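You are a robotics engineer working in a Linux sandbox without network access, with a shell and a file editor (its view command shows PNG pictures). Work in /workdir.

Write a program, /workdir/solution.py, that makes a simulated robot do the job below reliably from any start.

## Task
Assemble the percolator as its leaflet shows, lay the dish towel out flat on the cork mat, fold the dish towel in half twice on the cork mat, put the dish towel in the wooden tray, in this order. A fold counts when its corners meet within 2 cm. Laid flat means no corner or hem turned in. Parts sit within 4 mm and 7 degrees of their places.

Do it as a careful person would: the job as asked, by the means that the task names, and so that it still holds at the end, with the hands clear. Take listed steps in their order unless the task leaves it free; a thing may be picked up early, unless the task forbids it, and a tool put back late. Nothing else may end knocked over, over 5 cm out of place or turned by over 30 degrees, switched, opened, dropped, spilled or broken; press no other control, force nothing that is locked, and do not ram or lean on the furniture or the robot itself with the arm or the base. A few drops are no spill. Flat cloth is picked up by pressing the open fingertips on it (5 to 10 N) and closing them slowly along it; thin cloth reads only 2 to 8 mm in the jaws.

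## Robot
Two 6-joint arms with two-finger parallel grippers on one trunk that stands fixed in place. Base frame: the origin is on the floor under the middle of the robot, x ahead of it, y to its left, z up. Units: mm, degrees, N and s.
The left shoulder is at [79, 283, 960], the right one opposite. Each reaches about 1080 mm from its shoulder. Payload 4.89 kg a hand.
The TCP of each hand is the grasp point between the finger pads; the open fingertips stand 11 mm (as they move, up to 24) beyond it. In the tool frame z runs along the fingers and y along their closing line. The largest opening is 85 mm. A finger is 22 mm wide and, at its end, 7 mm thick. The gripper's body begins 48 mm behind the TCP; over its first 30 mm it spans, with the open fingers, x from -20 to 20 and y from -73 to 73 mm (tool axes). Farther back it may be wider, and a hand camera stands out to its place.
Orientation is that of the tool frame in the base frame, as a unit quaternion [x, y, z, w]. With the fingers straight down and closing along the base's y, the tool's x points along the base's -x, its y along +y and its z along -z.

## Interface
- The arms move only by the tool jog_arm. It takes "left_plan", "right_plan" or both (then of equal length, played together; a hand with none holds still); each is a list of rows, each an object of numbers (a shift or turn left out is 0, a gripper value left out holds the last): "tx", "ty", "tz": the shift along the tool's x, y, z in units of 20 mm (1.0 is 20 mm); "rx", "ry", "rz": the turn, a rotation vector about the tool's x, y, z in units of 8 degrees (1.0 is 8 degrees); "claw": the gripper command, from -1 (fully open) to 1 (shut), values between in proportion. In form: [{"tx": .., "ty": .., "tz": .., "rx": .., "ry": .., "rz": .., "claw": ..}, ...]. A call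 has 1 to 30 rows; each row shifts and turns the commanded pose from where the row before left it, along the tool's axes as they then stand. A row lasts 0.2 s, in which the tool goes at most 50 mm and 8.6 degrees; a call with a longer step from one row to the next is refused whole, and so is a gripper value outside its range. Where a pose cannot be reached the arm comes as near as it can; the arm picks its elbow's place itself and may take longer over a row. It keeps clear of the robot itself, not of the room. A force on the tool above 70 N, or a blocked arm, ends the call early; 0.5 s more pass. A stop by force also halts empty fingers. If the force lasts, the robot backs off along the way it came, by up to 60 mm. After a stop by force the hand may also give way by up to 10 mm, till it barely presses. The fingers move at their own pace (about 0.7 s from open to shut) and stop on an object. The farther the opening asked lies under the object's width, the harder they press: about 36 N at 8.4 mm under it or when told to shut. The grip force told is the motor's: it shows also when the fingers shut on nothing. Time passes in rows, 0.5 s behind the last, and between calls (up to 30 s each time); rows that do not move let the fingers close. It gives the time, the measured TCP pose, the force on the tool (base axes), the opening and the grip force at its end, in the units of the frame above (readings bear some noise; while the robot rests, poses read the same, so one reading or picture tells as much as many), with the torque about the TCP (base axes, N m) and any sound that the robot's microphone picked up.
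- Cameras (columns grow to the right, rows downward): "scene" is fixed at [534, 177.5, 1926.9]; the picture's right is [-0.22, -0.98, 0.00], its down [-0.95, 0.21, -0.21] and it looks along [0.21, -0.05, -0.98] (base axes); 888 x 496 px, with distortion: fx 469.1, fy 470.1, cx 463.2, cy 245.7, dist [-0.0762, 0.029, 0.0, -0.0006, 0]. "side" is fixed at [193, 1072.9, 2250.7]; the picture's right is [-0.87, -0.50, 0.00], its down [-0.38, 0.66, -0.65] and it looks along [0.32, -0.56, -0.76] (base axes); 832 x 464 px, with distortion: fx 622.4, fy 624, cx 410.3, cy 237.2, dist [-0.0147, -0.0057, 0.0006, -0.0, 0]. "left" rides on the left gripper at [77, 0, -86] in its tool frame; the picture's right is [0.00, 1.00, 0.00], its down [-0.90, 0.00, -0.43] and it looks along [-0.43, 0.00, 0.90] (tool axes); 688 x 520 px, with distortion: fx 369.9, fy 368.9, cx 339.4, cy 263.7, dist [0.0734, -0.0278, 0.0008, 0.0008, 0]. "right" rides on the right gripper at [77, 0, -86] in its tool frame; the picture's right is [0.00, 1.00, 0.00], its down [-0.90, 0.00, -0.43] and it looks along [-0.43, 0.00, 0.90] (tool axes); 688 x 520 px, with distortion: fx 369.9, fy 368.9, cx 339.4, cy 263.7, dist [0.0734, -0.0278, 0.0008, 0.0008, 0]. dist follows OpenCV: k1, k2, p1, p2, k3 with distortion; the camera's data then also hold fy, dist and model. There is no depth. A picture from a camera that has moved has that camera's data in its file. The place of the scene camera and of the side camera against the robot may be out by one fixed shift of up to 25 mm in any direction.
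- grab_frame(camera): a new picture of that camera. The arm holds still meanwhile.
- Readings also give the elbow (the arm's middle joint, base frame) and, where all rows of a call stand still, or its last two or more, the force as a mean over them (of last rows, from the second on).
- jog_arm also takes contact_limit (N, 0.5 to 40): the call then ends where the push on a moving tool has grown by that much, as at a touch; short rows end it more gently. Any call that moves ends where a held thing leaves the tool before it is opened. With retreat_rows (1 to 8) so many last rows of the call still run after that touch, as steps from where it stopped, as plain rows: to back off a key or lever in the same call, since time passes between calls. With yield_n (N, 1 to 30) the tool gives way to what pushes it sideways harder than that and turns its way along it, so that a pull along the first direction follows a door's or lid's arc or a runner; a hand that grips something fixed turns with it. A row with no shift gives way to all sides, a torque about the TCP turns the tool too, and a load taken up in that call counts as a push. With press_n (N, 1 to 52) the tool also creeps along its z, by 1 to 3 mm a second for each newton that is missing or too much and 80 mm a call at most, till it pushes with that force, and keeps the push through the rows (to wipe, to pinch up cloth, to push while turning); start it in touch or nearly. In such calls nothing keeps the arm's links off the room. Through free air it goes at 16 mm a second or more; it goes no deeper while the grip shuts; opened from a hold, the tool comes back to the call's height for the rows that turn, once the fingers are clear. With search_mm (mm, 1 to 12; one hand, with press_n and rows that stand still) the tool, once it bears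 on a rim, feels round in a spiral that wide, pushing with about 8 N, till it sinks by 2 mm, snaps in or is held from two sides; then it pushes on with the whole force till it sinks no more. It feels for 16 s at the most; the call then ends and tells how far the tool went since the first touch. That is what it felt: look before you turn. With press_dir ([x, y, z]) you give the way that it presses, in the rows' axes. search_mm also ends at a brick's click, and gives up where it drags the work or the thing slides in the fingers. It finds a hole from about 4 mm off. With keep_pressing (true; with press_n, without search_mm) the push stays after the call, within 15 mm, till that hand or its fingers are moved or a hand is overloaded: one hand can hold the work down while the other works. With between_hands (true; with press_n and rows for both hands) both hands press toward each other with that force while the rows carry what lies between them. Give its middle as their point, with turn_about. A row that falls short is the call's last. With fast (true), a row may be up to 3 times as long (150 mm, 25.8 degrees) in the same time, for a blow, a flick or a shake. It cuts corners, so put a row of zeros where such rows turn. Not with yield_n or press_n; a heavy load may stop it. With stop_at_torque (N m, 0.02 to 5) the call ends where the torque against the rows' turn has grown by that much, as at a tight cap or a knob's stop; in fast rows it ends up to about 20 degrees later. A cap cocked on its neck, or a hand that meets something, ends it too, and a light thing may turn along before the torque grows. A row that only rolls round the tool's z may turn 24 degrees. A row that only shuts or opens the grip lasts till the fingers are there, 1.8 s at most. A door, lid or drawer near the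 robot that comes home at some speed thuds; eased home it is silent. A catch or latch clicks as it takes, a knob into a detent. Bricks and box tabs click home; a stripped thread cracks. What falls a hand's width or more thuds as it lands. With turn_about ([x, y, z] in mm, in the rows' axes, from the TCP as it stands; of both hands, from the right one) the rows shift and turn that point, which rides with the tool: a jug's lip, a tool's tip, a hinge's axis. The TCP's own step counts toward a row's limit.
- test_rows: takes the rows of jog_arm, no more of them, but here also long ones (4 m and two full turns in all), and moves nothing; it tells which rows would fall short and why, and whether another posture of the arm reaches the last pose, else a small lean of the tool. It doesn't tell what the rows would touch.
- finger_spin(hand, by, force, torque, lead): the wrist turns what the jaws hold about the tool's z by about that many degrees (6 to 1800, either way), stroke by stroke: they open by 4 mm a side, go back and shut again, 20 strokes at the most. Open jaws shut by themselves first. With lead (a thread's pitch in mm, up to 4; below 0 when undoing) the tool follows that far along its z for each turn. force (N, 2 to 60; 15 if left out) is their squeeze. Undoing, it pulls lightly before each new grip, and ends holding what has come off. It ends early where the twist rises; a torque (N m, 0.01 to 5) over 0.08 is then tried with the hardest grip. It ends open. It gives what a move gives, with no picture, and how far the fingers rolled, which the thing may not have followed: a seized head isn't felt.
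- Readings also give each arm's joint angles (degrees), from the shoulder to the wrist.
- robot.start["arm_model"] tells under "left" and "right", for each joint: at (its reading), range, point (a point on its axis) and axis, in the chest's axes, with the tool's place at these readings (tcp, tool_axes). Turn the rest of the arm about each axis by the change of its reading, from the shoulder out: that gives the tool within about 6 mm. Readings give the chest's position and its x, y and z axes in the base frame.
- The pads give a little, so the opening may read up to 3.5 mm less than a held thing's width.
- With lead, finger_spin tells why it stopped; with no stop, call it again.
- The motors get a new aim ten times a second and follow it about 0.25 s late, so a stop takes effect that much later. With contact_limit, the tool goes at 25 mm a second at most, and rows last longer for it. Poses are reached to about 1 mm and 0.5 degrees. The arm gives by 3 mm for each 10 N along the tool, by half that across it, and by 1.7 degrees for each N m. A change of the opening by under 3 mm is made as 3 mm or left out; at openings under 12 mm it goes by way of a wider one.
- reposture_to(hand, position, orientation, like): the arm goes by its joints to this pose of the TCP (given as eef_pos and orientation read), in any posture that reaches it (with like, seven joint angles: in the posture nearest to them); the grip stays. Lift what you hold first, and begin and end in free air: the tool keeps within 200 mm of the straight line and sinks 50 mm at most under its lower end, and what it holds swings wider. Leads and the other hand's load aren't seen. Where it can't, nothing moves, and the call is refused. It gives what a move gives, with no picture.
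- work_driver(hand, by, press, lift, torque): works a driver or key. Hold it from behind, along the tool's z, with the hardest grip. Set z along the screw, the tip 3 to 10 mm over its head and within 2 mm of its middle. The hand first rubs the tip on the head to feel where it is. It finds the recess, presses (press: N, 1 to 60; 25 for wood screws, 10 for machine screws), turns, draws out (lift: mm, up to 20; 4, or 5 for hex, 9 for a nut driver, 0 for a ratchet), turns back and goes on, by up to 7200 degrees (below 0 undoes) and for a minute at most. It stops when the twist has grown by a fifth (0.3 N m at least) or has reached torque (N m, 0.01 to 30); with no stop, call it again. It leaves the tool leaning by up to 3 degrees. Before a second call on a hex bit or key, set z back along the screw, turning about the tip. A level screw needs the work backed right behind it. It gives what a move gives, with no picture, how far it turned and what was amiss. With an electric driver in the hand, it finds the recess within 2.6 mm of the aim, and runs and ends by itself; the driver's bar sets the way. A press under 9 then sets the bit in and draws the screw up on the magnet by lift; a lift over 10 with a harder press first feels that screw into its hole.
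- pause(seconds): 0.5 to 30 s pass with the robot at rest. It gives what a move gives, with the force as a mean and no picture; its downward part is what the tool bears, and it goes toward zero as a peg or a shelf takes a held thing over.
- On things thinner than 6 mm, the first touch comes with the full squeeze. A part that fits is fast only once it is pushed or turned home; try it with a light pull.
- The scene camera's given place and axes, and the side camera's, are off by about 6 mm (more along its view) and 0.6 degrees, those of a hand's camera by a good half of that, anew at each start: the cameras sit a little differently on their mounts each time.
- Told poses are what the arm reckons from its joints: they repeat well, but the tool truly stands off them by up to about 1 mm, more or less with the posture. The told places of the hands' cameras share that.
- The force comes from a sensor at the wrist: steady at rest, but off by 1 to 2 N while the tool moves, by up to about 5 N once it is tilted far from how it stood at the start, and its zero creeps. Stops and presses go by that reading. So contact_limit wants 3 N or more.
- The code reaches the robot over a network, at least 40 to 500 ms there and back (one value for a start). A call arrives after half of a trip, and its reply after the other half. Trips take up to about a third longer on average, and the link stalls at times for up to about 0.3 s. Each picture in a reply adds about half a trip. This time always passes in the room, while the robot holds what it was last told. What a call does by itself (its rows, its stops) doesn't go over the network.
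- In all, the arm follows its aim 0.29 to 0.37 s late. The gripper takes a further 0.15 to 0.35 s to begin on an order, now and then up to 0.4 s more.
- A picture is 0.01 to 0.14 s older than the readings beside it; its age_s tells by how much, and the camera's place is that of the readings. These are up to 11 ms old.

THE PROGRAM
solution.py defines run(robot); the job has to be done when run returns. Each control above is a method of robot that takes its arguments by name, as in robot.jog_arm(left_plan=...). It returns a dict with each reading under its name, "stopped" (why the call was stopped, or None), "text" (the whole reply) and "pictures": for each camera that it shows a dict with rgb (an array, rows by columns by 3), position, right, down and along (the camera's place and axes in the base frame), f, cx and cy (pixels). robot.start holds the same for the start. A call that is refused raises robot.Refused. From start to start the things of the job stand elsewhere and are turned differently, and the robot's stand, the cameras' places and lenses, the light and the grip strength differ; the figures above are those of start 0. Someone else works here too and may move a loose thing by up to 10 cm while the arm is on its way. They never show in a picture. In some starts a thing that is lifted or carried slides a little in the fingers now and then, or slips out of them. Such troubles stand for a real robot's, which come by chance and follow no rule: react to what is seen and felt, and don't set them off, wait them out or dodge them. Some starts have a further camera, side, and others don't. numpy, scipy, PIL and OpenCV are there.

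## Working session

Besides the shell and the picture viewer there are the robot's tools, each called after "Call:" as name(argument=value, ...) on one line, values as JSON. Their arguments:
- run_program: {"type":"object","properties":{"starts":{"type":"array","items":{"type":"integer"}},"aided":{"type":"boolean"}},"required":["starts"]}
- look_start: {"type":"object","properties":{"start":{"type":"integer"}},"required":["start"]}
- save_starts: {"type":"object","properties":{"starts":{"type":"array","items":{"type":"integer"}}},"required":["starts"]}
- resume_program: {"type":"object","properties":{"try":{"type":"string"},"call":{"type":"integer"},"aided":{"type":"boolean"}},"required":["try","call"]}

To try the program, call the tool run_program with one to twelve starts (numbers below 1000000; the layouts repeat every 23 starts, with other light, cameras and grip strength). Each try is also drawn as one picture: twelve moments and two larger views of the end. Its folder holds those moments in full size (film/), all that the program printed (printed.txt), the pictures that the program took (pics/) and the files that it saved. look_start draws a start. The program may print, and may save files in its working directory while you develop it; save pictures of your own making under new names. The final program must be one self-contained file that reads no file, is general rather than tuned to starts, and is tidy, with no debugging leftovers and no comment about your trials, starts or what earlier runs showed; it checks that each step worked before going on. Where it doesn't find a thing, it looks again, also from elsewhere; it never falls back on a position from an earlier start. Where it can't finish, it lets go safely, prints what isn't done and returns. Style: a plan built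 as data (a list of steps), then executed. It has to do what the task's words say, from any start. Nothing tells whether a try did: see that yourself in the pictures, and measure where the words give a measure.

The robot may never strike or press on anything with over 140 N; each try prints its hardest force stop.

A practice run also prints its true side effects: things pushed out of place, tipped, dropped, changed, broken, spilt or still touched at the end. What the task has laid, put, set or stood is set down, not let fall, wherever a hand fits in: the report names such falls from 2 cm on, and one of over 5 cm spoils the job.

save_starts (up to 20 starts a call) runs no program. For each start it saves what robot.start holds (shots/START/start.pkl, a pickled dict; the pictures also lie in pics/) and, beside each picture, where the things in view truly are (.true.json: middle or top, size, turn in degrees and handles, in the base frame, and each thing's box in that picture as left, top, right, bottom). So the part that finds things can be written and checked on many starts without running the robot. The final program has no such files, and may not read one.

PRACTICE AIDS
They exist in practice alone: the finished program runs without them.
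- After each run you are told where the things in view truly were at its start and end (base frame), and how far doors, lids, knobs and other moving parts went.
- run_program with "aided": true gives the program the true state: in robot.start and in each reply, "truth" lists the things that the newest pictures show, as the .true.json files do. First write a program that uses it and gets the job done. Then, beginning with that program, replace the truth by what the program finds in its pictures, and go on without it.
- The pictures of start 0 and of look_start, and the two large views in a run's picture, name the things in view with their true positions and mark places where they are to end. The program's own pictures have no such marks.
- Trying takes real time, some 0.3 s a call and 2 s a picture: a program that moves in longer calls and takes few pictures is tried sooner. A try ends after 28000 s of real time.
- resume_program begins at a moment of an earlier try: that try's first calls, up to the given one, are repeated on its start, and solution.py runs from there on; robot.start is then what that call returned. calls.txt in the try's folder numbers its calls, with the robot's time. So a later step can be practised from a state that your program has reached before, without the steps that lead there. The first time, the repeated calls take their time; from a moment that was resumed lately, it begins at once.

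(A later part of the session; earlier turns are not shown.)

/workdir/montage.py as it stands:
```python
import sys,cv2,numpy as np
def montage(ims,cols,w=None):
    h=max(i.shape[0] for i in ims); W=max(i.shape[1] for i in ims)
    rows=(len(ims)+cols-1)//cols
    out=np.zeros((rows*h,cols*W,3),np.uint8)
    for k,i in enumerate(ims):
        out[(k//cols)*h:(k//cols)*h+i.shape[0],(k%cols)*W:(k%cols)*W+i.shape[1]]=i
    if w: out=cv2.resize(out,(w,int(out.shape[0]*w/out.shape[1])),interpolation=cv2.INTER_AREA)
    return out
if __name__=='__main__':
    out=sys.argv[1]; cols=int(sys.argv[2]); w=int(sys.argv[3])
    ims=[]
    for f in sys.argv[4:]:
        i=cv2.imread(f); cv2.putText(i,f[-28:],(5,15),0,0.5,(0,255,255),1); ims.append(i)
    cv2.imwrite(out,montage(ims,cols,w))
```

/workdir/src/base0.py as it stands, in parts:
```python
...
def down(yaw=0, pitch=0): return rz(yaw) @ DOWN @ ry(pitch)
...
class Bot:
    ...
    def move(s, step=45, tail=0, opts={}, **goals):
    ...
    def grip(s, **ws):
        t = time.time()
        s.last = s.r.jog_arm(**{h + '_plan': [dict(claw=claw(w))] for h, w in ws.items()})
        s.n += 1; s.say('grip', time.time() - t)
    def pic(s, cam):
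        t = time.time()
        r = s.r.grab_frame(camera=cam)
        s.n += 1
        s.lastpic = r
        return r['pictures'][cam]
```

Call:
resume_program(try="runs/004_start0", call=15, aided=true)

```text
start 0: the program ran to its end; ended at 38 s after 15 calls; force stops 0; side effects: dish towel is still touched; picture: runs/005_start0/film.png
truly, at the start (base frame, mm): coffee pot middle [943.0, 353.0, 797.0], turned -134.0 degrees; pump stem middle [707.0, 452.0, 804.0], turned -167.0 degrees; coffee basket middle [647.0, 350.0, 758.0], turned 124.0 degrees; spreader plate middle [749.0, 311.0, 746.0], turned 102.0 degrees; coffee pot lid middle [830.0, 506.0, 759.0], turned 168.0 degrees; dish towel middle [829.0, 22.0, 765.0], its own corners [[726.0, 111.0, 750.0], [790.0, 33.0, 745.0], [949.0, -56.0, 747.0], [806.0, -34.0, 760.0]], 20% lying open; cork mat top [810.0, -10.0, 744.0], turned -90.0 degrees; wooden tray top [790.0, -433.0, 746.0], turned -90.0 degrees
truly, at the end (base frame, mm): coffee pot middle [943.0, 353.0, 797.0], turned -134.0 degrees; pump stem middle [707.0, 452.0, 804.0], turned -167.0 degrees; coffee basket middle [647.0, 350.0, 758.0], turned 124.0 degrees; spreader plate middle [749.0, 311.0, 746.0], turned 102.0 degrees; coffee pot lid middle [830.0, 506.0, 759.0], turned 168.0 degrees; dish towel middle [770.0, 20.0, 1015.0], its own corners [[801.0, -58.0, 796.0], [774.0, 88.0, 891.0], [759.0, 61.0, 1213.0], [845.0, 39.0, 985.0]], 12% lying open; cork mat top [810.0, -10.0, 744.0], turned -90.0 degrees; wooden tray top [790.0, -433.0, 746.0], turned -90.0 degrees; wooden tray middle [790.0, -433.0, 757.0], turned -90.0 degrees
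1 move r11 t 24.1  l:[700, 251, 931] F[1, 1, 3] w85.3 r:[740, 1, 1280] F[1, -1, 0] w4.1
   towel [[760, 10, 1263], [779, -5, 1174], [821, 57, 922], [710, -34, 965]] 0.09 1307.0
2 move r9 t 25.6  l:[791, 106, 956] F[0, 1, 3] w85.3 r:[740, 0, 1280] F[0, -1, 1] w4.1
   towel [[761, 9, 1263], [780, -6, 1174], [822, 55, 922], [711, -35, 965]] 0.09 1307.0
4 move r8 t 27.0  l:[820, 60, 938] F[1, 1, 3] w85.3 r:[740, 1, 1280] F[0, -1, 0] w4.1
6 grip r15 t 29.3  l:[821, 59, 938] F[1, 0, 2] w1.7 r:[740, 1, 1280] F[0, -1, 0] w4.1
   towel [[761, 10, 1263], [780, -4, 1173], [823, 55, 921], [710, -33, 965]] 0.09 1307.0
8 move r19 t 31.2  l:[760, 131, 1130] F[3, -1, 0] w1.7 r:[760, -131, 1130] F[1, -1, 1] w4.1
   towel [[776, -120, 1110], [795, -85, 1023], [758, 131, 1113], [821, 47, 892]] 0.15 1153.0
10 move r15 t 32.7  l:[760, 60, 1230] F[2, -1, 0] w1.7 r:[760, -160, 1000] F[1, 0, 1] w4.1
11 grip r15 t 34.6  l:[761, 60, 1230] F[2, -1, 0] w1.7 r:[760, -160, 1000] F[0, 0, 1] w59.8
12 move r18 t 37.3  l:[761, 60, 1230] F[2, 0, 0] w1.7 r:[600, -300, 1001] F[1, -1, 2] w59.8
   towel [[821, 36, 787], [788, 107, 896], [759, 61, 1213], [834, -19, 990]] 0.09 1251.0
```

```bash
cd /workdir; R=runs/005_start0/pics; ls $R | grep png; python3 montage.py v/m.png 3 1700 $(ls $R/*.png | grep -v 000_ | tail -n 7 | grep -v "xx")
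```

```text
023_left.png
025_left.png
027_left.png
030_side.png
035_right.png
036_side.png
037_left.png
```

View /workdir/v/m.png

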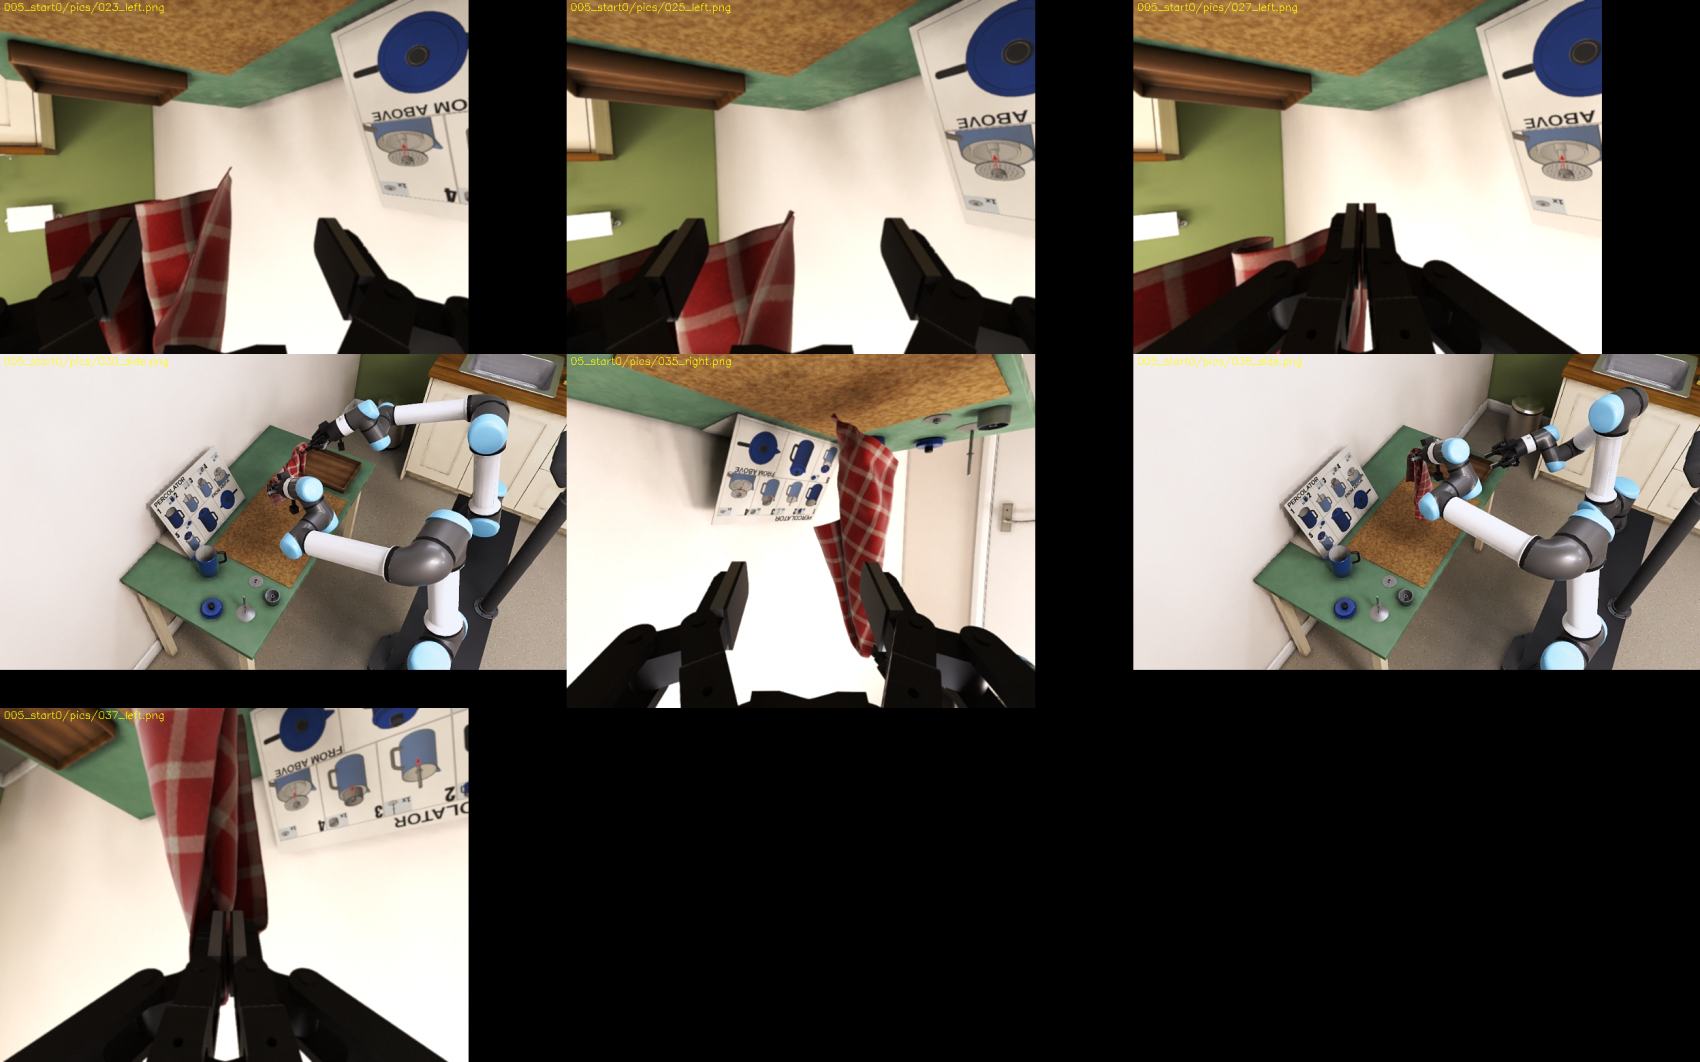

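```bash
cd /workdir; cat > tools.py <<'E'
import json,cv2,numpy as np
def load(path):
    path=path.replace('.png','')
    c=json.load(open(path+'.json')); c={k:(np.array(v,float) if isinstance(v,list) else v) for k,v in c.items()}
    c['rgb']=cv2.imread(path+'.png')[:,:,::-1].copy(); return c
def proj(c,P):
    P=np.asarray(P,float); d=P-c['position']
    z=d@c['along']; x=d@c['right']/z; y=d@c['down']/z
    k1,k2,p1,p2,k3=c['dist']; r=x*x+y*y; f=1+r*(k1+r*(k2+r*k3))
    return np.stack([c['cx']+c['f']*(x*f+2*p1*x*y+p2*(r+2*x*x)), c['cy']+c['fy']*(y*f+p1*(r+2*y*y)+2*p2*x*y)],-1)
def ortho(c,cx,cy,z,half,res):
    n=int(2*half/res); g=(np.arange(n)-n/2)*res
    X,Y=np.meshgrid(cx-g,cy-g,indexing='ij')
    uv=proj(c,np.stack([X,Y,np.full_like(X,z)],-1)).astype(np.float32)
    return cv2.remap(c['rgb'],uv[...,0],uv[...,1],cv2.INTER_CUBIC)
E
python3 - <<'E'
from tools import *
from montage import montage
R='runs/003_start0/pics/'
L=[('006_left',668,313,776),('010_left',749,311,752),('010_left',749,311,742),('015_left',707,452,868),('020_left',830,506,779),('025_left',943,353,855)]
ims=[]
for f,x,y,z in L:
    i=ortho(load(R+f),x,y,z,60,0.25)[:,:,::-1].copy()
    for k in range(0,480,40): cv2.line(i,(k,0),(k,10),(0,255,255)); cv2.line(i,(k,236),(k,244),(0,255,255))
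    ims.append(i)
# side view of stem: vertical plane
c=load(R+'030_left')
for (x,y) in [(707,452),(830,506)]:
  g=(np.arange(480)-240)/3
  Z,Y=np.meshgrid(810-g,y-g,indexing='ij'); uv=proj(c,np.stack([np.full_like(Y,x),Y,Z],-1)).astype(np.float32)
  i=cv2.remap(c['rgb'],uv[...,0],uv[...,1],cv2.INTER_CUBIC)[:,:,::-1].copy()
  for k in range(0,480,30): cv2.line(i,(200,k),(210,k),(0,0,255)); cv2.putText(i,str(890-k//3),(160,k+4),0,0.35,(0,0,255))
  ims.append(i)
cv2.imwrite('v/m.png',montage(ims,4))
E
```

```text
(no output)
```

View /workdir/v/m.png

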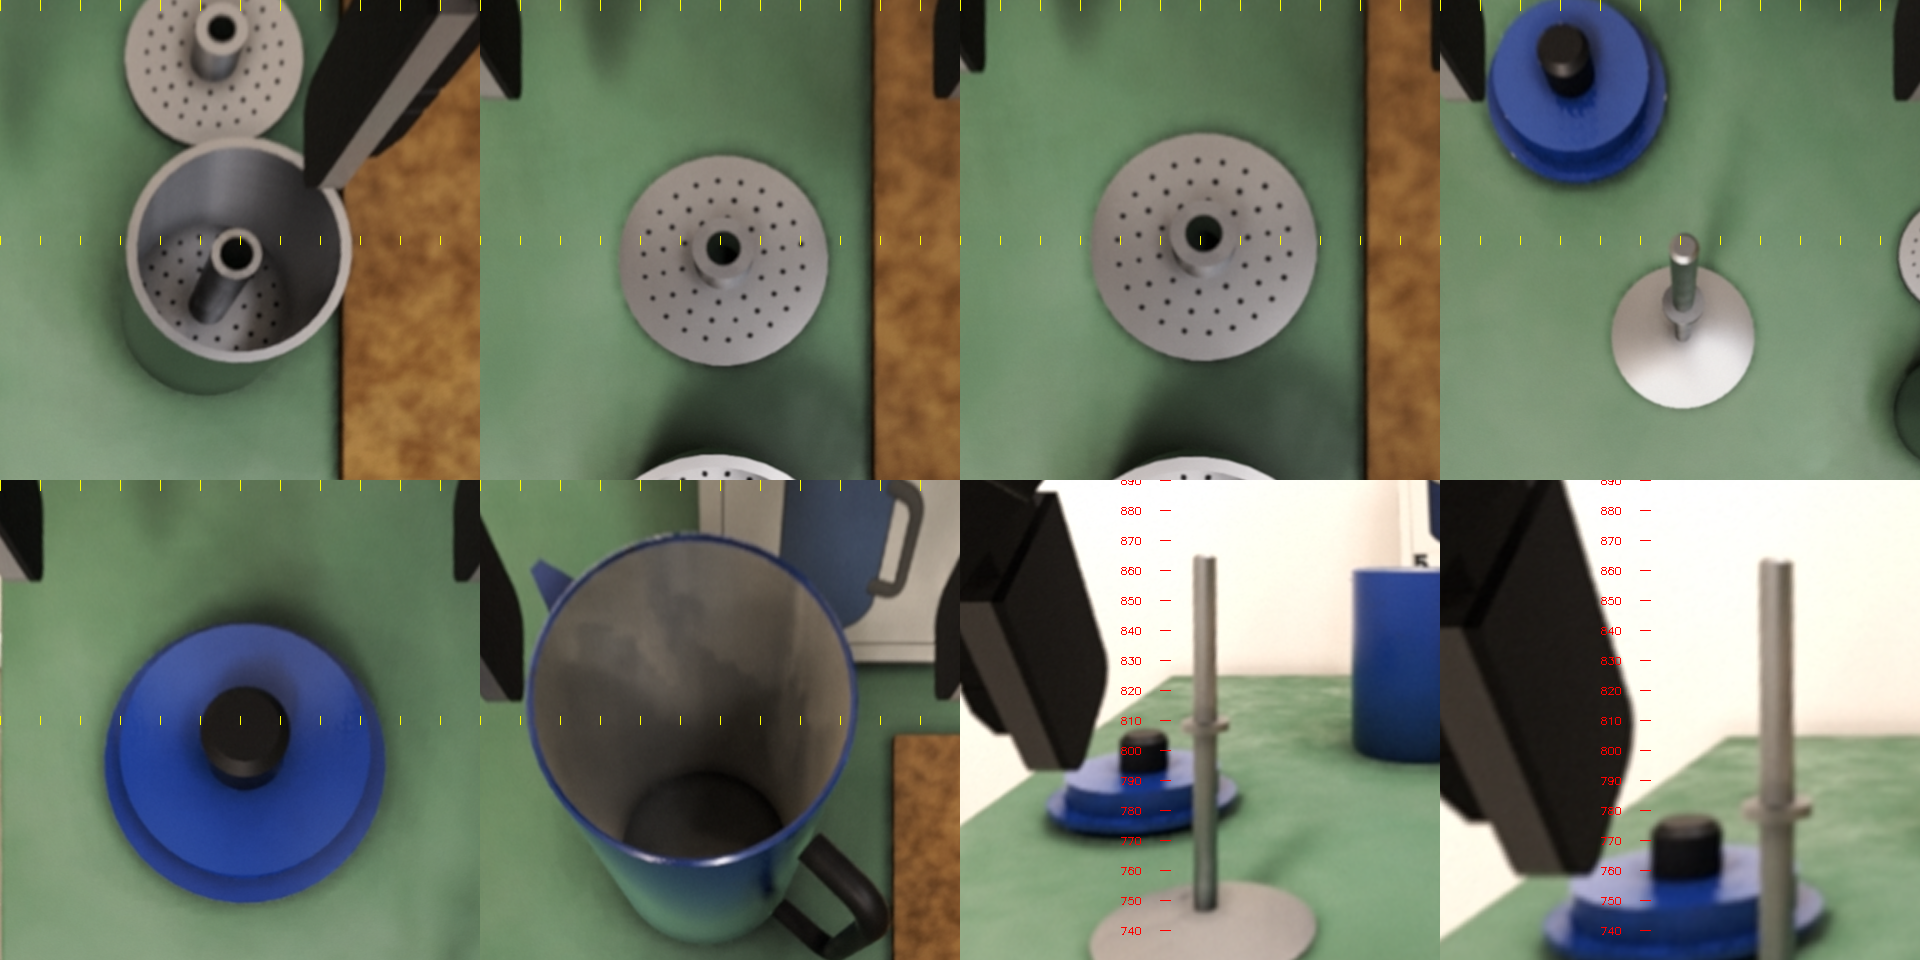

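```bash
cd /workdir; cat > src/e4.py <<'E'
CAM_AT = np.array([77., 0, -86]); CAM_AX = np.array([-0.431, 0, 0.902])
def view(target, R, dist): return np.array(target) - R @ (CAM_AT + dist * CAM_AX), R
def run(robot):
    print('wall', time.time())
    b = Bot(robot)
    def T(n): return [t for t in b.last['truth'] if t['name'] == n][0]
    mat = np.array(T('cork mat')['top'])
    for yaw, pitch, d in [(0, 15, 330), (55, 0, 270), (0, -22, 270), (-55, 0, 270)]:
        b.move(left=view(mat + [-60, 190, 0], down(yaw, pitch), d), right=view(mat + [-60, -190, 0], down(yaw, pitch), d))
        b.pic('left'); b.pic('right')
    b.move(left=view(mat + [-80, 420, 0], down(0, 12), 400), right=([550, -350, 1000], down()))
    b.pic('left')
    b.move(left=view(mat + [70, 420, 0], down(0, 12), 400))
    b.pic('left')
    pot = T('coffee pot'); a = np.radians(pot['yaw']); c = np.array(pot['centre'])
    pc = c[:2] - 15.5 * np.array([np.cos(a), np.sin(a)])
    b.move(left=view([pc[0], pc[1], 855], down(0, 0), 170)); b.pic('left')
    for name, w, depth, seat in [('pump stem', 7, 12, 871), ('coffee basket', 13, 12, 850), ('spreader plate', 15, 8, 862), ('coffee pot lid', 23, 12, 887)]:
        t = T(name); c = np.array(t['centre']); top = t['foot_top_z'][1]
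        b.move(left=([c[0], c[1], 920], down(), w + 14))
        b.move(left=([c[0] + 10, c[1], top + 24 + 25], down())); b.pic('left')
        c = np.array(T(name)['centre'])
        b.move(left=([c[0], c[1], top + 24 + 10], down()))
        b.move(left=([c[0], c[1], top + 23 - depth], down()), opts=dict(contact_limit=6))
        b.grip(left=0 if w < 9 else w - 8)
        b.pic('left')
        h = top - 740
        b.move(left=([c[0], c[1], 885 + h + 23 - depth], down()))
        print(T(name))
        b.move(left=([pc[0], pc[1], 885 + h + 23 - depth], down()))
        b.pic('left')
        if name == 'pump stem':
            b.move(left=([pc[0], pc[1], 862 + h + 23 - depth], down())); b.pic('left')
        b.move(left=([pc[0], pc[1], seat + 23 - depth - 6], down()), opts=dict(contact_limit=4))
        print(T(name))
        b.grip(left=w + 10)
        b.move(left=([pc[0], pc[1], 935], down()))
        b.pic('left')
        print(T(name), T('coffee pot'))
        if name == 'pump stem': pc = np.array(T(name)['centre'][:2])
    print('wall', time.time())
E
cat src/base0.py src/e4.py > solution.py; python3 - <<'E'
from tools import *
import numpy as np
# pot axis vs told centre
c=load('runs/003_start0/pics/025_left')
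print('rim centre in ortho approx', 943+ (240-219)*.25, 353+(240-213)*.25)
E
```

```text
rim centre in ortho approx 948.25 359.75
```

```bash
cd /workdir; sed -i 's/15.5 \* np.array/11.5 * np.array/' src/e4.py; cat src/base0.py src/e4.py > solution.py
```

```text
(no output)
```

Call:
run_program(starts=[1,6,19,22], aided=true)

```text
start 1: the program ran to its end; ended at 83 s after 76 calls; force stops 0; side effects: none; picture: runs/006_start1/film.png
truly, at the start (base frame, mm): coffee pot middle [945.0, 334.0, 797.0], turned 3.0 degrees; pump stem middle [669.0, 419.0, 804.0], turned -92.0 degrees; coffee basket middle [661.0, 321.0, 758.0], turned -96.0 degrees; spreader plate middle [808.0, 314.0, 746.0], turned 24.0 degrees; coffee pot lid middle [780.0, 451.0, 759.0], turned 84.0 degrees; dish towel middle [820.0, -47.0, 766.0], its own corners [[691.0, 6.0, 745.0], [785.0, -42.0, 745.0], [925.0, -106.0, 748.0], [745.0, -94.0, 747.0]], 22% lying open; cork mat top [810.0, -10.0, 744.0], turned -90.0 degrees; wooden tray top [790.0, -433.0, 746.0], turned -90.0 degrees
truly, at the end (base frame, mm): coffee pot middle [945.0, 334.0, 797.0], turned 3.0 degrees; pump stem middle [933.0, 333.0, 808.0], turned -93.0 degrees; coffee basket middle [933.0, 333.0, 834.0], turned -96.0 degrees; spreader plate middle [933.0, 333.0, 858.0], turned 24.0 degrees; coffee pot lid middle [876.0, 448.0, 759.0], turned 81.0 degrees; dish towel middle [820.0, -47.0, 766.0], its own corners [[691.0, 6.0, 745.0], [785.0, -42.0, 745.0], [925.0, -106.0, 748.0], [745.0, -94.0, 747.0]], 22% lying open; cork mat top [810.0, -10.0, 744.0], turned -90.0 degrees; wooden tray top [790.0, -433.0, 746.0], turned -90.0 degrees; percolator leaflet middle [1134.0,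 160.0, 873.0], turned -90.0 degrees; wooden tray middle [790.0, -433.0, 757.0], turned -90.0 degrees
w85.2
{'name': 'spreader plate', 'centre': [807.0, 314.0, 891.0], 'size': [58.0, 58.0, 12.0], 'yaw': 23.0, 'tilt': 0, 'foot_top_z': [885.0, 897.0]}
57 move r3 t 62.7  l:[933, 334, 912] F[0, 0, 0] w14.8 r:[550, -350, 999] F[0, 0, 0] w85.2
59 move r6 t 65.1 stopped in row 1 (left hand): the force on the tool changed by as much l:[933, 334, 879] F[0, 0, 1] w14.8 r:[550, -351, 999] F[0, 0, 0] w85.2
{'name': 'spreader plate', 'centre': [933.0, 333.0, 858.0], 'size': [58.0, 58.0, 12.0], 'yaw': 24.0, 'tilt': 0, 'foot_top_z': [852.0, 864.0]}
60 grip r3 t 66.4  l:[933, 334, 879] F[0, 0, 0] w25.2 r:[550, -351, 999] F[0, 0, 0] w85.2
61 move r1 t 67.4  l:[933, 334, 935] F[0, 0, 0] w25.2 r:[550, -350, 999] F[0, 0, 0] w85.2
{'name': 'spreader plate', 'centre': [933.0, 333.0, 858.0], 'size': [58.0, 58.0, 12.0], 'yaw': 24.0, 'tilt': 0, 'foot_top_z': [852.0, 864.0]} {'name': 'coffee pot', 'centre': [945.0, 334.0, 797.0], 'size': [143.0, 86.0, 115.0], 'yaw': 3.0, 'tilt': 0, 'foot_top_z': [740.0, 855.0]}
63 move r2 t 69.2  l:[780, 451, 919] F[0, 0, 0] w37.2 r:[550, -350, 999] F[0, 1, -1] w85.2
64 move r4 t 70.4  l:[791, 451, 829] F[0, 0, 1] w37.2 r:[550, -351, 999] F[-1, 0, 0] w85.2
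66 move r1 t 71.5  l:[786, 451, 812] F[0, 0, 0] w37.2 r:[550, -350, 999] F[0, 0, 0] w85.2
67 move r2 t 73.0  l:[787, 451, 790] F[0, 0, 0] w37.2 r:[550, -351, 999] F[-1, 1, 0] w85.2
68 grip r1 t 74.3  l:[787, 451, 790] F[0, 0, 0] w15.2 r:[550, -351, 999] F[-1, 0, 0] w85.2
70 move r2 t 76.0  l:[787, 451, 935] F[0, 0, 0] w15.2 r:[550, -350, 999] F[-1, 0, 0] w85.2
{'name': 'coffee pot lid', 'centre': [876.0, 448.0, 759.0], 'size': [90.0, 90.0, 39.0], 'yaw': 81.0, 'tilt': 0, 'foot_top_z': [740.0, 779.0]}
71 move r2 t 77.8  l:[933, 334, 934] F[0, 0, 0] w15.2 r:[550, -351, 999] F[-1, 0, -1] w85.2
73 move r3 t 80.3  l:[933, 334, 892] F[0, 0, 1] w15.2 r:[550, -351, 999] F[-1, 0, -1] w85.2
{'name': 'coffee pot lid', 'centre': [876.0, 448.0, 759.0], 'size': [90.0, 90.0, 39.0], 'yaw': 81.0, 'tilt': 0, 'foot_top_z': [740.0, 779.0]}
74 grip r3 t 81.5  l:[933, 334, 892] F[0, 0, 1] w33.2 r:[550, -351, 999] F[-1, 0, -1] w85.2
75 move r1 t 82.5  l:[932, 334, 936] F[0, 0, 0] w33.2 r:[550, -351, 999] F[0, 0, -1] w85.2
{'name': 'coffee pot lid', 'centre': [876.0, 448.0, 759.0], 'size': [90.0, 90.0, 39.0], 'yaw': 81.0, 'tilt': 0, 'foot_top_z': [740.0, 779.0]} {'name': 'coffee pot', 'centre': [945.0, 334.0, 797.0], 'size': [143.0, 86.0, 115.0], 'yaw': 3.0, 'tilt': 0, 'foot_top_z': [740.0, 855.0]}
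wall 1798160596.07021

start 6: the program ran to its end; ended at 92 s after 76 calls; force stops 0; side effects: none; picture: runs/006_start6/film.png
truly, at the start (base frame, mm): coffee pot middle [899.0, 437.0, 797.0], turned -101.0 degrees; pump stem middle [676.0, 582.0, 804.0], turned -84.0 degrees; coffee basket middle [639.0, 445.0, 758.0], turned -157.0 degrees; spreader plate middle [767.0, 464.0, 746.0], turned -75.0 degrees; coffee pot lid middle [815.0, 593.0, 759.0], turned -112.0 degrees; dish towel middle [844.0, 106.0, 765.0], its own corners [[732.0, 153.0, 745.0], [829.0, 112.0, 746.0], [974.0, 81.0, 747.0], [798.0, 33.0, 745.0]], 19% lying open; cork mat top [810.0, 90.0, 744.0], turned -90.0 degrees; wooden tray top [790.0, -333.0, 746.0], turned -90.0 degrees
truly, at the end (base frame, mm): coffee pot middle [899.0, 437.0, 797.0], turned -101.0 degrees; pump stem middle [903.0, 449.0, 808.0], turned -81.0 degrees; coffee basket middle [903.0, 449.0, 834.0], turned -157.0 degrees; spreader plate middle [763.0, 404.0, 746.0], turned 38.0 degrees; coffee pot lid middle [901.0, 450.0, 872.0], turned -111.0 degrees; dish towel middle [844.0, 106.0, 765.0], its own corners [[732.0, 153.0, 745.0], [829.0, 112.0, 746.0], [974.0, 81.0, 747.0], [798.0, 33.0, 745.0]], 19% lying open; cork mat top [810.0, 90.0, 744.0], turned -90.0 degrees; wooden tray top [790.0, -333.0, 746.0], turned -90.0 degrees; percolator leaflet middle [1134.0, 285.0, 873.0], turned -92.0 degrees; wooden tray middle [790.0, -333.0, 757.0], turned -90.0 degrees
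.0], 'yaw': 36.0, 'tilt': 159, 'foot_top_z': [728.0, 769.0]}
57 move r3 t 69.8  l:[901, 450, 912] F[0, 0, 0] w7.3 r:[550, -350, 999] F[0, 0, 0] w85.3
59 move r4 t 72.4 stopped in row 1 (left hand): the force on the tool changed by as much l:[901, 450, 882] F[-1, 0, -1] w8.1 r:[550, -350, 999] F[0, 0, 0] w85.3
{'name': 'spreader plate', 'centre': [763.0, 404.0, 746.0], 'size': [58.0, 58.0, 12.0], 'yaw': 38.0, 'tilt': 180, 'foot_top_z': [740.0, 752.0]}
60 grip r3 t 73.8  l:[901, 450, 883] F[-1, 0, 0] w24.8 r:[550, -350, 999] F[0, 0, 0] w85.3
61 move r4 t 75.0  l:[901, 450, 935] F[-1, 0, -1] w24.8 r:[550, -350, 999] F[0, 0, 0] w85.3
{'name': 'spreader plate', 'centre': [763.0, 404.0, 746.0], 'size': [58.0, 58.0, 12.0], 'yaw': 38.0, 'tilt': 180, 'foot_top_z': [740.0, 752.0]} {'name': 'coffee pot', 'centre': [899.0, 437.0, 797.0], 'size': [143.0, 86.0, 115.0], 'yaw': -101.0, 'tilt': 0, 'foot_top_z': [740.0, 855.0]}
63 move r2 t 76.9  l:[815, 592, 920] F[-1, 0, 0] w36.7 r:[550, -350, 999] F[0, 0, 0] w85.3
64 move r2 t 78.4  l:[825, 594, 828] F[0, 1, 0] w36.7 r:[550, -350, 999] F[0, 0, 0] w85.3
66 move r1 t 79.6  l:[815, 593, 813] F[0, 0, 0] w36.7 r:[550, -350, 999] F[0, 0, 0] w85.3
67 move r4 t 81.4  l:[815, 594, 790] F[-1, 0, 0] w36.7 r:[550, -350, 999] F[0, 0, 0] w85.3
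68 grip r2 t 82.8  l:[815, 594, 790] F[-1, 0, 0] w23.5 r:[550, -350, 999] F[0, 0, 0] w85.3
70 move r4 t 84.7  l:[816, 592, 935] F[-1, 1, -1] w23.5 r:[550, -350, 999] F[0, 0, 0] w85.3
{'name': 'coffee pot lid', 'centre': [816.0, 593.0, 905.0], 'size': [90.0, 90.0, 39.0], 'yaw': -112.0, 'tilt': 1, 'foot_top_z': [885.0, 925.0]}
71 move r5 t 86.4  l:[901, 449, 935] F[0, 0, 0] w23.5 r:[550, -350, 999] F[0, 0, 0] w85.3
73 move r4 t 89.0 stopped in row 1 (left hand): the force on the tool changed by as much l:[901, 450, 904] F[-1, 0, 0] w24.0 r:[550, -350, 999] F[-1, 0, 0] w85.3
{'name': 'coffee pot lid', 'centre': [901.0, 451.0, 874.0], 'size': [90.0, 90.0, 39.0], 'yaw': -112.0, 'tilt': 1, 'foot_top_z': [853.0, 895.0]}
74 grip r2 t 90.4  l:[901, 450, 904] F[0, 0, 0] w33.2 r:[550, -350, 999] F[0, 0, 0] w85.3
75 move r3 t 91.4  l:[900, 450, 935] F[0, 0, 0] w33.2 r:[550, -350, 999] F[-1, 0, 0] w85.3
{'name': 'coffee pot lid', 'centre': [901.0, 450.0, 872.0], 'size': [90.0, 90.0, 39.0], 'yaw': -111.0, 'tilt': 5, 'foot_top_z': [848.0, 897.0]} {'name': 'coffee pot', 'centre': [899.0, 437.0, 797.0], 'size': [143.0, 86.0, 115.0], 'yaw': -101.0, 'tilt': 0, 'foot_top_z': [740.0, 855.0]}
wall 1798160592.6813788

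start 19: the program ran to its end; ended at 86 s after 76 calls; force stops 0; side effects: none; picture: runs/006_start19/film.png
truly, at the start (base frame, mm): coffee pot middle [858.0, 249.0, 797.0], turned 108.0 degrees; pump stem middle [668.0, 326.0, 804.0], turned 173.0 degrees; coffee basket middle [675.0, 232.0, 758.0], turned -76.0 degrees; spreader plate middle [774.0, 409.0, 746.0], turned -66.0 degrees; coffee pot lid middle [889.0, 416.0, 759.0], turned -15.0 degrees; dish towel middle [772.0, -157.0, 765.0], its own corners [[637.0, -138.0, 745.0], [733.0, -147.0, 745.0], [889.0, -113.0, 751.0], [722.0, -259.0, 745.0]], 24% lying open; cork mat top [810.0, -110.0, 744.0], turned -90.0 degrees; wooden tray top [790.0, -533.0, 746.0], turned -90.0 degrees; wooden tray middle [790.0, -533.0, 757.0], turned -90.0 degrees
truly, at the end (base frame, mm): coffee pot middle [858.0, 249.0, 797.0], turned 108.0 degrees; pump stem middle [861.0, 239.0, 808.0], turned 173.0 degrees; coffee basket middle [862.0, 239.0, 834.0], turned -70.0 degrees; spreader plate middle [862.0, 239.0, 858.0], turned -66.0 degrees; coffee pot lid middle [861.0, 239.0, 868.0], turned -15.0 degrees; dish towel middle [772.0, -157.0, 765.0], its own corners [[637.0, -138.0, 745.0], [733.0, -147.0, 745.0], [889.0, -113.0, 751.0], [722.0, -259.0, 745.0]], 24% lying open; cork mat top [810.0, -110.0, 744.0], turned -90.0 degrees; wooden tray top [790.0, -533.0, 746.0], turned -90.0 degrees; percolator leaflet middle [1138.0, 50.0, 873.0], turned -88.0 degrees; wooden tray middle [790.0, -533.0, 757.0], turned -90.0 degrees
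, 58.0, 12.0], 'yaw': -66.0, 'tilt': 0, 'foot_top_z': [884.0, 896.0]}
57 move r5 t 64.8  l:[861, 239, 912] F[0, 0, 0] w14.7 r:[551, -350, 999] F[0, 0, 0] w85.1
59 move r6 t 67.2 stopped in row 1 (left hand): the force on the tool changed by as much l:[861, 239, 879] F[0, 1, 0] w14.7 r:[550, -350, 999] F[0, 0, 0] w85.1
{'name': 'spreader plate', 'centre': [862.0, 239.0, 858.0], 'size': [58.0, 58.0, 12.0], 'yaw': -66.0, 'tilt': 0, 'foot_top_z': [852.0, 864.0]}
60 grip r2 t 68.4  l:[861, 239, 879] F[0, 1, 0] w25.3 r:[551, -350, 999] F[0, 0, 0] w85.1
61 move r3 t 69.5  l:[860, 240, 935] F[1, 1, 0] w25.3 r:[550, -350, 999] F[0, 0, 0] w85.1
{'name': 'spreader plate', 'centre': [862.0, 239.0, 858.0], 'size': [58.0, 58.0, 12.0], 'yaw': -66.0, 'tilt': 0, 'foot_top_z': [852.0, 864.0]} {'name': 'coffee pot', 'centre': [858.0, 249.0, 797.0], 'size': [143.0, 86.0, 115.0], 'yaw': 108.0, 'tilt': 0, 'foot_top_z': [740.0, 855.0]}
63 move r2 t 71.3  l:[890, 416, 920] F[0, 1, 0] w37.3 r:[551, -350, 1000] F[0, 0, 0] w85.1
64 move r2 t 72.6  l:[898, 416, 828] F[1, 0, 0] w37.3 r:[551, -350, 999] F[0, 0, 0] w85.1
66 move r1 t 73.7  l:[890, 416, 814] F[0, 1, 0] w37.3 r:[551, -350, 1000] F[0, 0, 0] w85.1
67 move r3 t 75.3  l:[889, 416, 789] F[0, 1, 1] w37.3 r:[551, -350, 1000] F[0, 0, 0] w85.1
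68 grip r3 t 77.6  l:[889, 416, 789] F[0, 0, 1] w23.7 r:[551, -350, 1000] F[0, 0, 0] w85.1
70 move r3 t 79.2  l:[889, 416, 935] F[1, 0, -1] w23.7 r:[551, -350, 1000] F[0, 0, 0] w85.1
{'name': 'coffee pot lid', 'centre': [889.0, 416.0, 905.0], 'size': [90.0, 90.0, 39.0], 'yaw': -15.0, 'tilt': 0, 'foot_top_z': [885.0, 925.0]}
71 move r5 t 80.8  l:[861, 239, 936] F[1, 1, 0] w23.7 r:[551, -350, 999] F[0, 0, 0] w85.1
73 move r7 t 83.4 stopped in row 1 (left hand): the force on the tool changed by as much l:[861, 239, 898] F[1, 1, 0] w23.7 r:[550, -351, 1000] F[0, 0, 0] w85.1
{'name': 'coffee pot lid', 'centre': [861.0, 239.0, 869.0], 'size': [90.0, 90.0, 39.0], 'yaw': -15.0, 'tilt': 0, 'foot_top_z': [849.0, 888.0]}
74 grip r2 t 84.5  l:[861, 239, 898] F[0, 0, 0] w32.9 r:[550, -351, 1000] F[0, 0, 0] w85.1
75 move r3 t 85.5  l:[861, 239, 935] F[0, 1, 1] w32.9 r:[550, -351, 1000] F[0, 0, 0] w85.1
{'name': 'coffee pot lid', 'centre': [861.0, 239.0, 868.0], 'size': [90.0, 90.0, 39.0], 'yaw': -15.0, 'tilt': 0, 'foot_top_z': [849.0, 888.0]} {'name': 'coffee pot', 'centre': [858.0, 249.0, 797.0], 'size': [143.0, 86.0, 115.0], 'yaw': 108.0, 'tilt': 0, 'foot_top_z': [740.0, 855.0]}
wall 1798160612.3033156

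start 22: the program ran to its end; ended at 87 s after 76 calls; force stops 0; side effects: none; picture: runs/006_start22/film.png
truly, at the start (base frame, mm): coffee pot middle [882.0, 229.0, 797.0], turned 106.0 degrees; pump stem middle [617.0, 334.0, 804.0], turned -80.0 degrees; coffee basket middle [652.0, 215.0, 758.0], turned -70.0 degrees; spreader plate middle [748.0, 235.0, 746.0], turned -85.0 degrees; coffee pot lid middle [742.0, 381.0, 759.0], turned -107.0 degrees; dish towel middle [827.0, -103.0, 766.0], its own corners [[710.0, -32.0, 745.0], [797.0, -85.0, 745.0], [928.0, -149.0, 753.0], [749.0, -133.0, 745.0]], 21% lying open; cork mat top [810.0, -110.0, 744.0], turned -90.0 degrees; wooden tray top [790.0, -533.0, 746.0], turned -90.0 degrees
truly, at the end (base frame, mm): coffee pot middle [882.0, 229.0, 797.0], turned 106.0 degrees; pump stem middle [886.0, 218.0, 808.0], turned -79.0 degrees; coffee basket middle [886.0, 219.0, 834.0], turned -69.0 degrees; spreader plate middle [886.0, 218.0, 858.0], turned -85.0 degrees; coffee pot lid middle [887.0, 219.0, 868.0], turned -107.0 degrees; dish towel middle [827.0, -103.0, 766.0], its own corners [[710.0, -32.0, 745.0], [797.0, -85.0, 745.0], [928.0, -149.0, 753.0], [749.0, -133.0, 745.0]], 21% lying open; cork mat top [810.0, -110.0, 744.0], turned -90.0 degrees; wooden tray top [790.0, -533.0, 746.0], turned -90.0 degrees; percolator leaflet middle [1134.0, 71.0, 873.0], turned -92.0 degrees; wooden tray middle [790.0, -533.0, 757.0], turned -90.0 degrees
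.0], 'yaw': -85.0, 'tilt': 0, 'foot_top_z': [885.0, 897.0]}
57 move r4 t 65.1  l:[886, 218, 912] F[0, -1, 0] w16.0 r:[549, -351, 999] F[0, -1, 1] w85.1
59 move r6 t 67.6 stopped in row 1 (left hand): the force on the tool changed by as much l:[886, 218, 879] F[0, -1, 1] w16.0 r:[549, -351, 999] F[0, 0, 1] w85.1
{'name': 'spreader plate', 'centre': [886.0, 218.0, 858.0], 'size': [58.0, 58.0, 12.0], 'yaw': -85.0, 'tilt': 0, 'foot_top_z': [852.0, 864.0]}
60 grip r3 t 68.9  l:[886, 218, 879] F[0, -1, 0] w24.9 r:[549, -351, 999] F[0, 0, 1] w85.1
61 move r3 t 70.0  l:[886, 218, 935] F[0, 0, -1] w24.9 r:[549, -350, 999] F[0, 0, 0] w85.1
{'name': 'spreader plate', 'centre': [886.0, 218.0, 858.0], 'size': [58.0, 58.0, 12.0], 'yaw': -85.0, 'tilt': 0, 'foot_top_z': [852.0, 864.0]} {'name': 'coffee pot', 'centre': [882.0, 229.0, 797.0], 'size': [143.0, 86.0, 115.0], 'yaw': 106.0, 'tilt': 0, 'foot_top_z': [740.0, 855.0]}
63 move r2 t 71.9  l:[742, 382, 920] F[0, 0, 0] w36.9 r:[549, -350, 999] F[0, 0, 0] w85.1
64 move r2 t 73.2  l:[752, 381, 828] F[0, -1, 0] w36.9 r:[549, -351, 999] F[0, 0, 0] w85.1
66 move r1 t 74.3  l:[742, 380, 813] F[0, 0, 0] w36.9 r:[549, -351, 999] F[0, 0, 0] w85.1
67 move r4 t 76.0  l:[741, 381, 790] F[-1, -1, 0] w36.9 r:[549, -351, 999] F[0, 0, 0] w85.1
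68 grip r4 t 78.1  l:[741, 381, 790] F[0, 0, 1] w23.6 r:[549, -351, 999] F[0, 0, 0] w85.1
70 move r3 t 79.8  l:[743, 381, 935] F[0, -1, -2] w23.6 r:[549, -351, 999] F[0, 0, 0] w85.1
{'name': 'coffee pot lid', 'centre': [743.0, 381.0, 904.0], 'size': [90.0, 90.0, 39.0], 'yaw': -107.0, 'tilt': 0, 'foot_top_z': [885.0, 924.0]}
71 move r7 t 81.7  l:[886, 218, 935] F[-1, 0, -1] w23.6 r:[549, -351, 999] F[0, 0, 0] w85.1
73 move r6 t 84.4 stopped in row 1 (left hand): the force on the tool changed by as much l:[887, 218, 899] F[0, 0, 0] w23.6 r:[549, -351, 999] F[-1, 0, 0] w85.1
{'name': 'coffee pot lid', 'centre': [887.0, 219.0, 869.0], 'size': [90.0, 90.0, 39.0], 'yaw': -107.0, 'tilt': 0, 'foot_top_z': [849.0, 888.0]}
74 grip r3 t 85.7  l:[887, 218, 899] F[0, 0, 0] w32.5 r:[549, -351, 999] F[-1, 0, 0] w85.1
75 move r3 t 86.6  l:[885, 218, 934] F[-1, -1, -1] w32.5 r:[549, -351, 999] F[0, 0, 0] w85.1
{'name': 'coffee pot lid', 'centre': [887.0, 219.0, 868.0], 'size': [90.0, 90.0, 39.0], 'yaw': -107.0, 'tilt': 0, 'foot_top_z': [849.0, 888.0]} {'name': 'coffee pot', 'centre': [882.0, 229.0, 797.0], 'size': [143.0, 86.0, 115.0], 'yaw': 106.0, 'tilt': 0, 'foot_top_z': [740.0, 855.0]}
wall 1798160602.861991
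```

```bash
cd /workdir; sed -n '/^4[4-9] /,/^59/p' runs/006_start6/printed.txt | cut -c1-200 | sed 's/r:\[.*//' ; for s in 1 6 19 22; do echo == $s; grep -E "grip|stopped|tilt': [1-9]" runs/006_start$s/printed.txt | sed 's/r:\[.*//; s/stopped in.*much/STOP/' | cut -c1-150 | head -13; done; ls runs/006_start6/pics/*.png | xargs -n1 basename | tr '\n' ' '
```

```text
45 move r6 t 56.1 stopped in row 2 (left hand): the force on the tool changed by as much l:[901, 450, 872] F[-1, 0, 1] w11.9 
{'name': 'coffee basket', 'centre': [901.0, 451.0, 834.0], 'size': [58.0, 58.0, 36.0], 'yaw': -158.0, 'tilt': 0, 'foot_top_z': [816.0, 852.0]}
46 grip r4 t 57.5  l:[901, 450, 872] F[-1, 0, 0] w23.5 
47 move r2 t 58.8  l:[901, 450, 935] F[-1, 0, 0] w23.5 
{'name': 'coffee basket', 'centre': [901.0, 450.0, 834.0], 'size': [58.0, 58.0, 36.0], 'yaw': -158.0, 'tilt': 0, 'foot_top_z': [816.0, 852.0]} {'name': 'coffee pot', 'centre': [899.0, 437.0, 797.0], '
49 move r2 t 60.6  l:[767, 464, 920] F[0, 0, 0] w29.7 
50 move r2 t 62.1  l:[777, 464, 801] F[0, 0, 0] w29.7 
52 move r1 t 63.4  l:[768, 465, 785] F[0, 0, 0] w29.7 
53 move r2 t 64.9  l:[767, 464, 768] F[0, 0, -1] w29.7 
54 grip r2 t 66.4  l:[767, 464, 768] F[0, 0, -1] w15.1 
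56 move r4 t 68.4 stopped in row 4 (left hand): the held thing left the tool; the comman l:[767, 464, 912] F[0, 0, -1] w7.3 
{'name': 'spreader plate', 'centre': [763.0, 402.0, 749.0], 'size': [58.0, 58.0, 12.0], 'yaw': 36.0, 'tilt': 159, 'foot_top_z': [728.0, 769.0]}
57 move r3 t 69.8  l:[901, 450, 912] F[0, 0, 0] w7.3 
59 move r4 t 72.4 stopped in row 1 (left hand): the force on the tool changed by as much l:[901, 450, 882] F[-1, 0, -1] w8.1 
== 1
24 grip r1 t 21.9  l:[669, 419, 879] F[0, 0, 1] w8.0 
{'name': 'pump stem', 'centre': [669.0, 418.0, 949.0], 'size': [74.0, 74.0, 128.0], 'yaw': -92.0, 'tilt': 1, 'foot_top_z': [884.0, 1013.0]}
31 move r9 t 33.5 STOP l:[934, 333, 883] F[0, 0, 1] w8.0 
32 grip r3 t 35.4  l:[934, 333, 882] F[0, 0, 1] w16.4 
39 move r2 t 42.5 STOP l:[662, 321, 794] F[0, 1, 1] w27.6 
40 grip r2 t 43.9  l:[661, 322, 794] F[0, 0, 1] w12.8 
45 move r7 t 51.1 STOP l:[933, 333, 869] F[0, 0, 2] w12.8 
46 grip r4 t 52.3  l:[933, 333, 869] F[0, 0, 1] w22.8 
54 grip r3 t 59.7  l:[808, 314, 767] F[0, 0, 1] w14.8 
59 move r6 t 65.1 STOP l:[933, 334, 879] F[0, 0, 1] w14.8 
60 grip r3 t 66.4  l:[933, 334, 879] F[0, 0, 0] w25.2 
68 grip r1 t 74.3  l:[787, 451, 790] F[0, 0, 0] w15.2 
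74 grip r3 t 81.5  l:[933, 334, 892] F[0, 0, 1] w33.2 
== 6
24 grip r2 t 25.4  l:[676, 582, 879] F[0, 0, 0] w8.1 
31 move r9 t 37.0 STOP l:[901, 449, 880] F[0, 0, 0] w8.1 
32 grip r2 t 38.4  l:[901, 448, 880] F[0, 1, 0] w16.7 
39 move r2 t 46.7 STOP l:[639, 445, 791] F[0, 0, 0] w25.9 
40 grip r2 t 48.4  l:[639, 445, 791] F[-1, 0, 0] w11.9 
45 move r6 t 56.1 STOP l:[901, 450, 872] F[-1, 0, 1] w11.9 
46 grip r4 t 57.5  l:[901, 450, 872] F[-1, 0, 0] w23.5 
54 grip r2 t 66.4  l:[767, 464, 768] F[0, 0, -1] w15.1 
56 move r4 t 68.4 stopped in row 4 (left hand): the held thing left the tool; the comman l:[767, 464, 912] F[0, 0, -1] w7.3 
{'name': 'spreader plate', 'centre': [763.0, 402.0, 749.0], 'size': [58.0, 58.0, 12.0], 'yaw': 36.0, 'tilt': 159, 'foot_top_z': [728.0, 769.0]}
59 move r4 t 72.4 STOP l:[901, 450, 882] F[-1, 0, -1] w8.1 
{'name': 'spreader plate', 'centre': [763.0, 404.0, 746.0], 'size': [58.0, 58.0, 12.0], 'yaw': 38.0, 'tilt': 180, 'foot_top_z': [740.0, 752.0]}
60 grip r3 t 73.8  l:[901, 450, 883] F[-1, 0, 0] w24.8 
== 19
24 grip r2 t 24.3  l:[668, 326, 879] F[1, 0, 0] w8.1 
31 move r9 t 34.8 STOP l:[862, 239, 883] F[1, 1, 0] w8.1 
32 grip r3 t 36.0  l:[862, 239, 883] F[1, 1, -1] w16.8 
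40 grip r2 t 44.5  l:[676, 232, 787] F[1, 0, 1] w12.4 
45 move r7 t 51.9 STOP l:[861, 239, 862] F[0, -1, 1] w12.0 
46 grip r4 t 53.2  l:[861, 239, 862] F[-1, 0, 0] w22.3 
54 grip r3 t 61.4  l:[774, 409, 767] F[1, 0, 1] w14.7 
59 move r6 t 67.2 STOP l:[861, 239, 879] F[0, 1, 0] w14.7 
60 grip r2 t 68.4  l:[861, 239, 879] F[0, 1, 0] w25.3 
68 grip r3 t 77.6  l:[889, 416, 789] F[0, 0, 1] w23.7 
73 move r7 t 83.4 STOP l:[861, 239, 898] F[1, 1, 0] w23.7 
74 grip r2 t 84.5  l:[861, 239, 898] F[0, 0, 0] w32.9 
== 22
24 grip r2 t 23.6  l:[617, 334, 879] F[-1, -1, 0] w8.0 
{'name': 'pump stem', 'centre': [617.0, 334.0, 949.0], 'size': [74.0, 74.0, 128.0], 'yaw': -80.0, 'tilt': 1, 'foot_top_z': [884.0, 1013.0]}
31 move r9 t 34.4 STOP l:[886, 218, 887] F[-1, 0, 0] w8.0 
32 grip r2 t 35.5  l:[886, 218, 887] F[-1, 0, 0] w16.7 
39 move r2 t 43.5 STOP l:[652, 215, 790] F[-1, -1, 0] w26.0 
40 grip r2 t 45.0  l:[652, 215, 790] F[-1, -1, 0] w12.0 
45 move r7 t 52.4 STOP l:[886, 219, 866] F[0, -1, 0] w12.0 
46 grip r3 t 53.5  l:[886, 219, 866] F[0, 0, 0] w23.2 
54 grip r2 t 61.9  l:[748, 235, 767] F[0, 0, 1] w16.0 
59 move r6 t 67.6 STOP l:[886, 218, 879] F[0, -1, 1] w16.0 
60 grip r3 t 68.9  l:[886, 218, 879] F[0, -1, 0] w24.9 
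68 grip r4 t 78.1  l:[741, 381, 790] F[0, 0, 1] w23.6 
73 move r6 t 84.4 STOP l:[887, 218, 899] F[0, 0, 0] w23.6 
000_left.png 000_right.png 000_scene.png 000_side.png 002_left.png 003_right.png 005_left.png 007_right.png 009_left.png 010_right.png 013_left.png 014_right.png 016_left.png 018_left.png 021_left.png 025_left.png 029_left.png 033_left.png 035_left.png 040_left.png 044_left.png 048_left.png 052_left.png 057_left.png 061_left.png 065_left.png 069_left.png 074_left.png 077_left.png 082_left.png 086_left.png 091_left.png 
```

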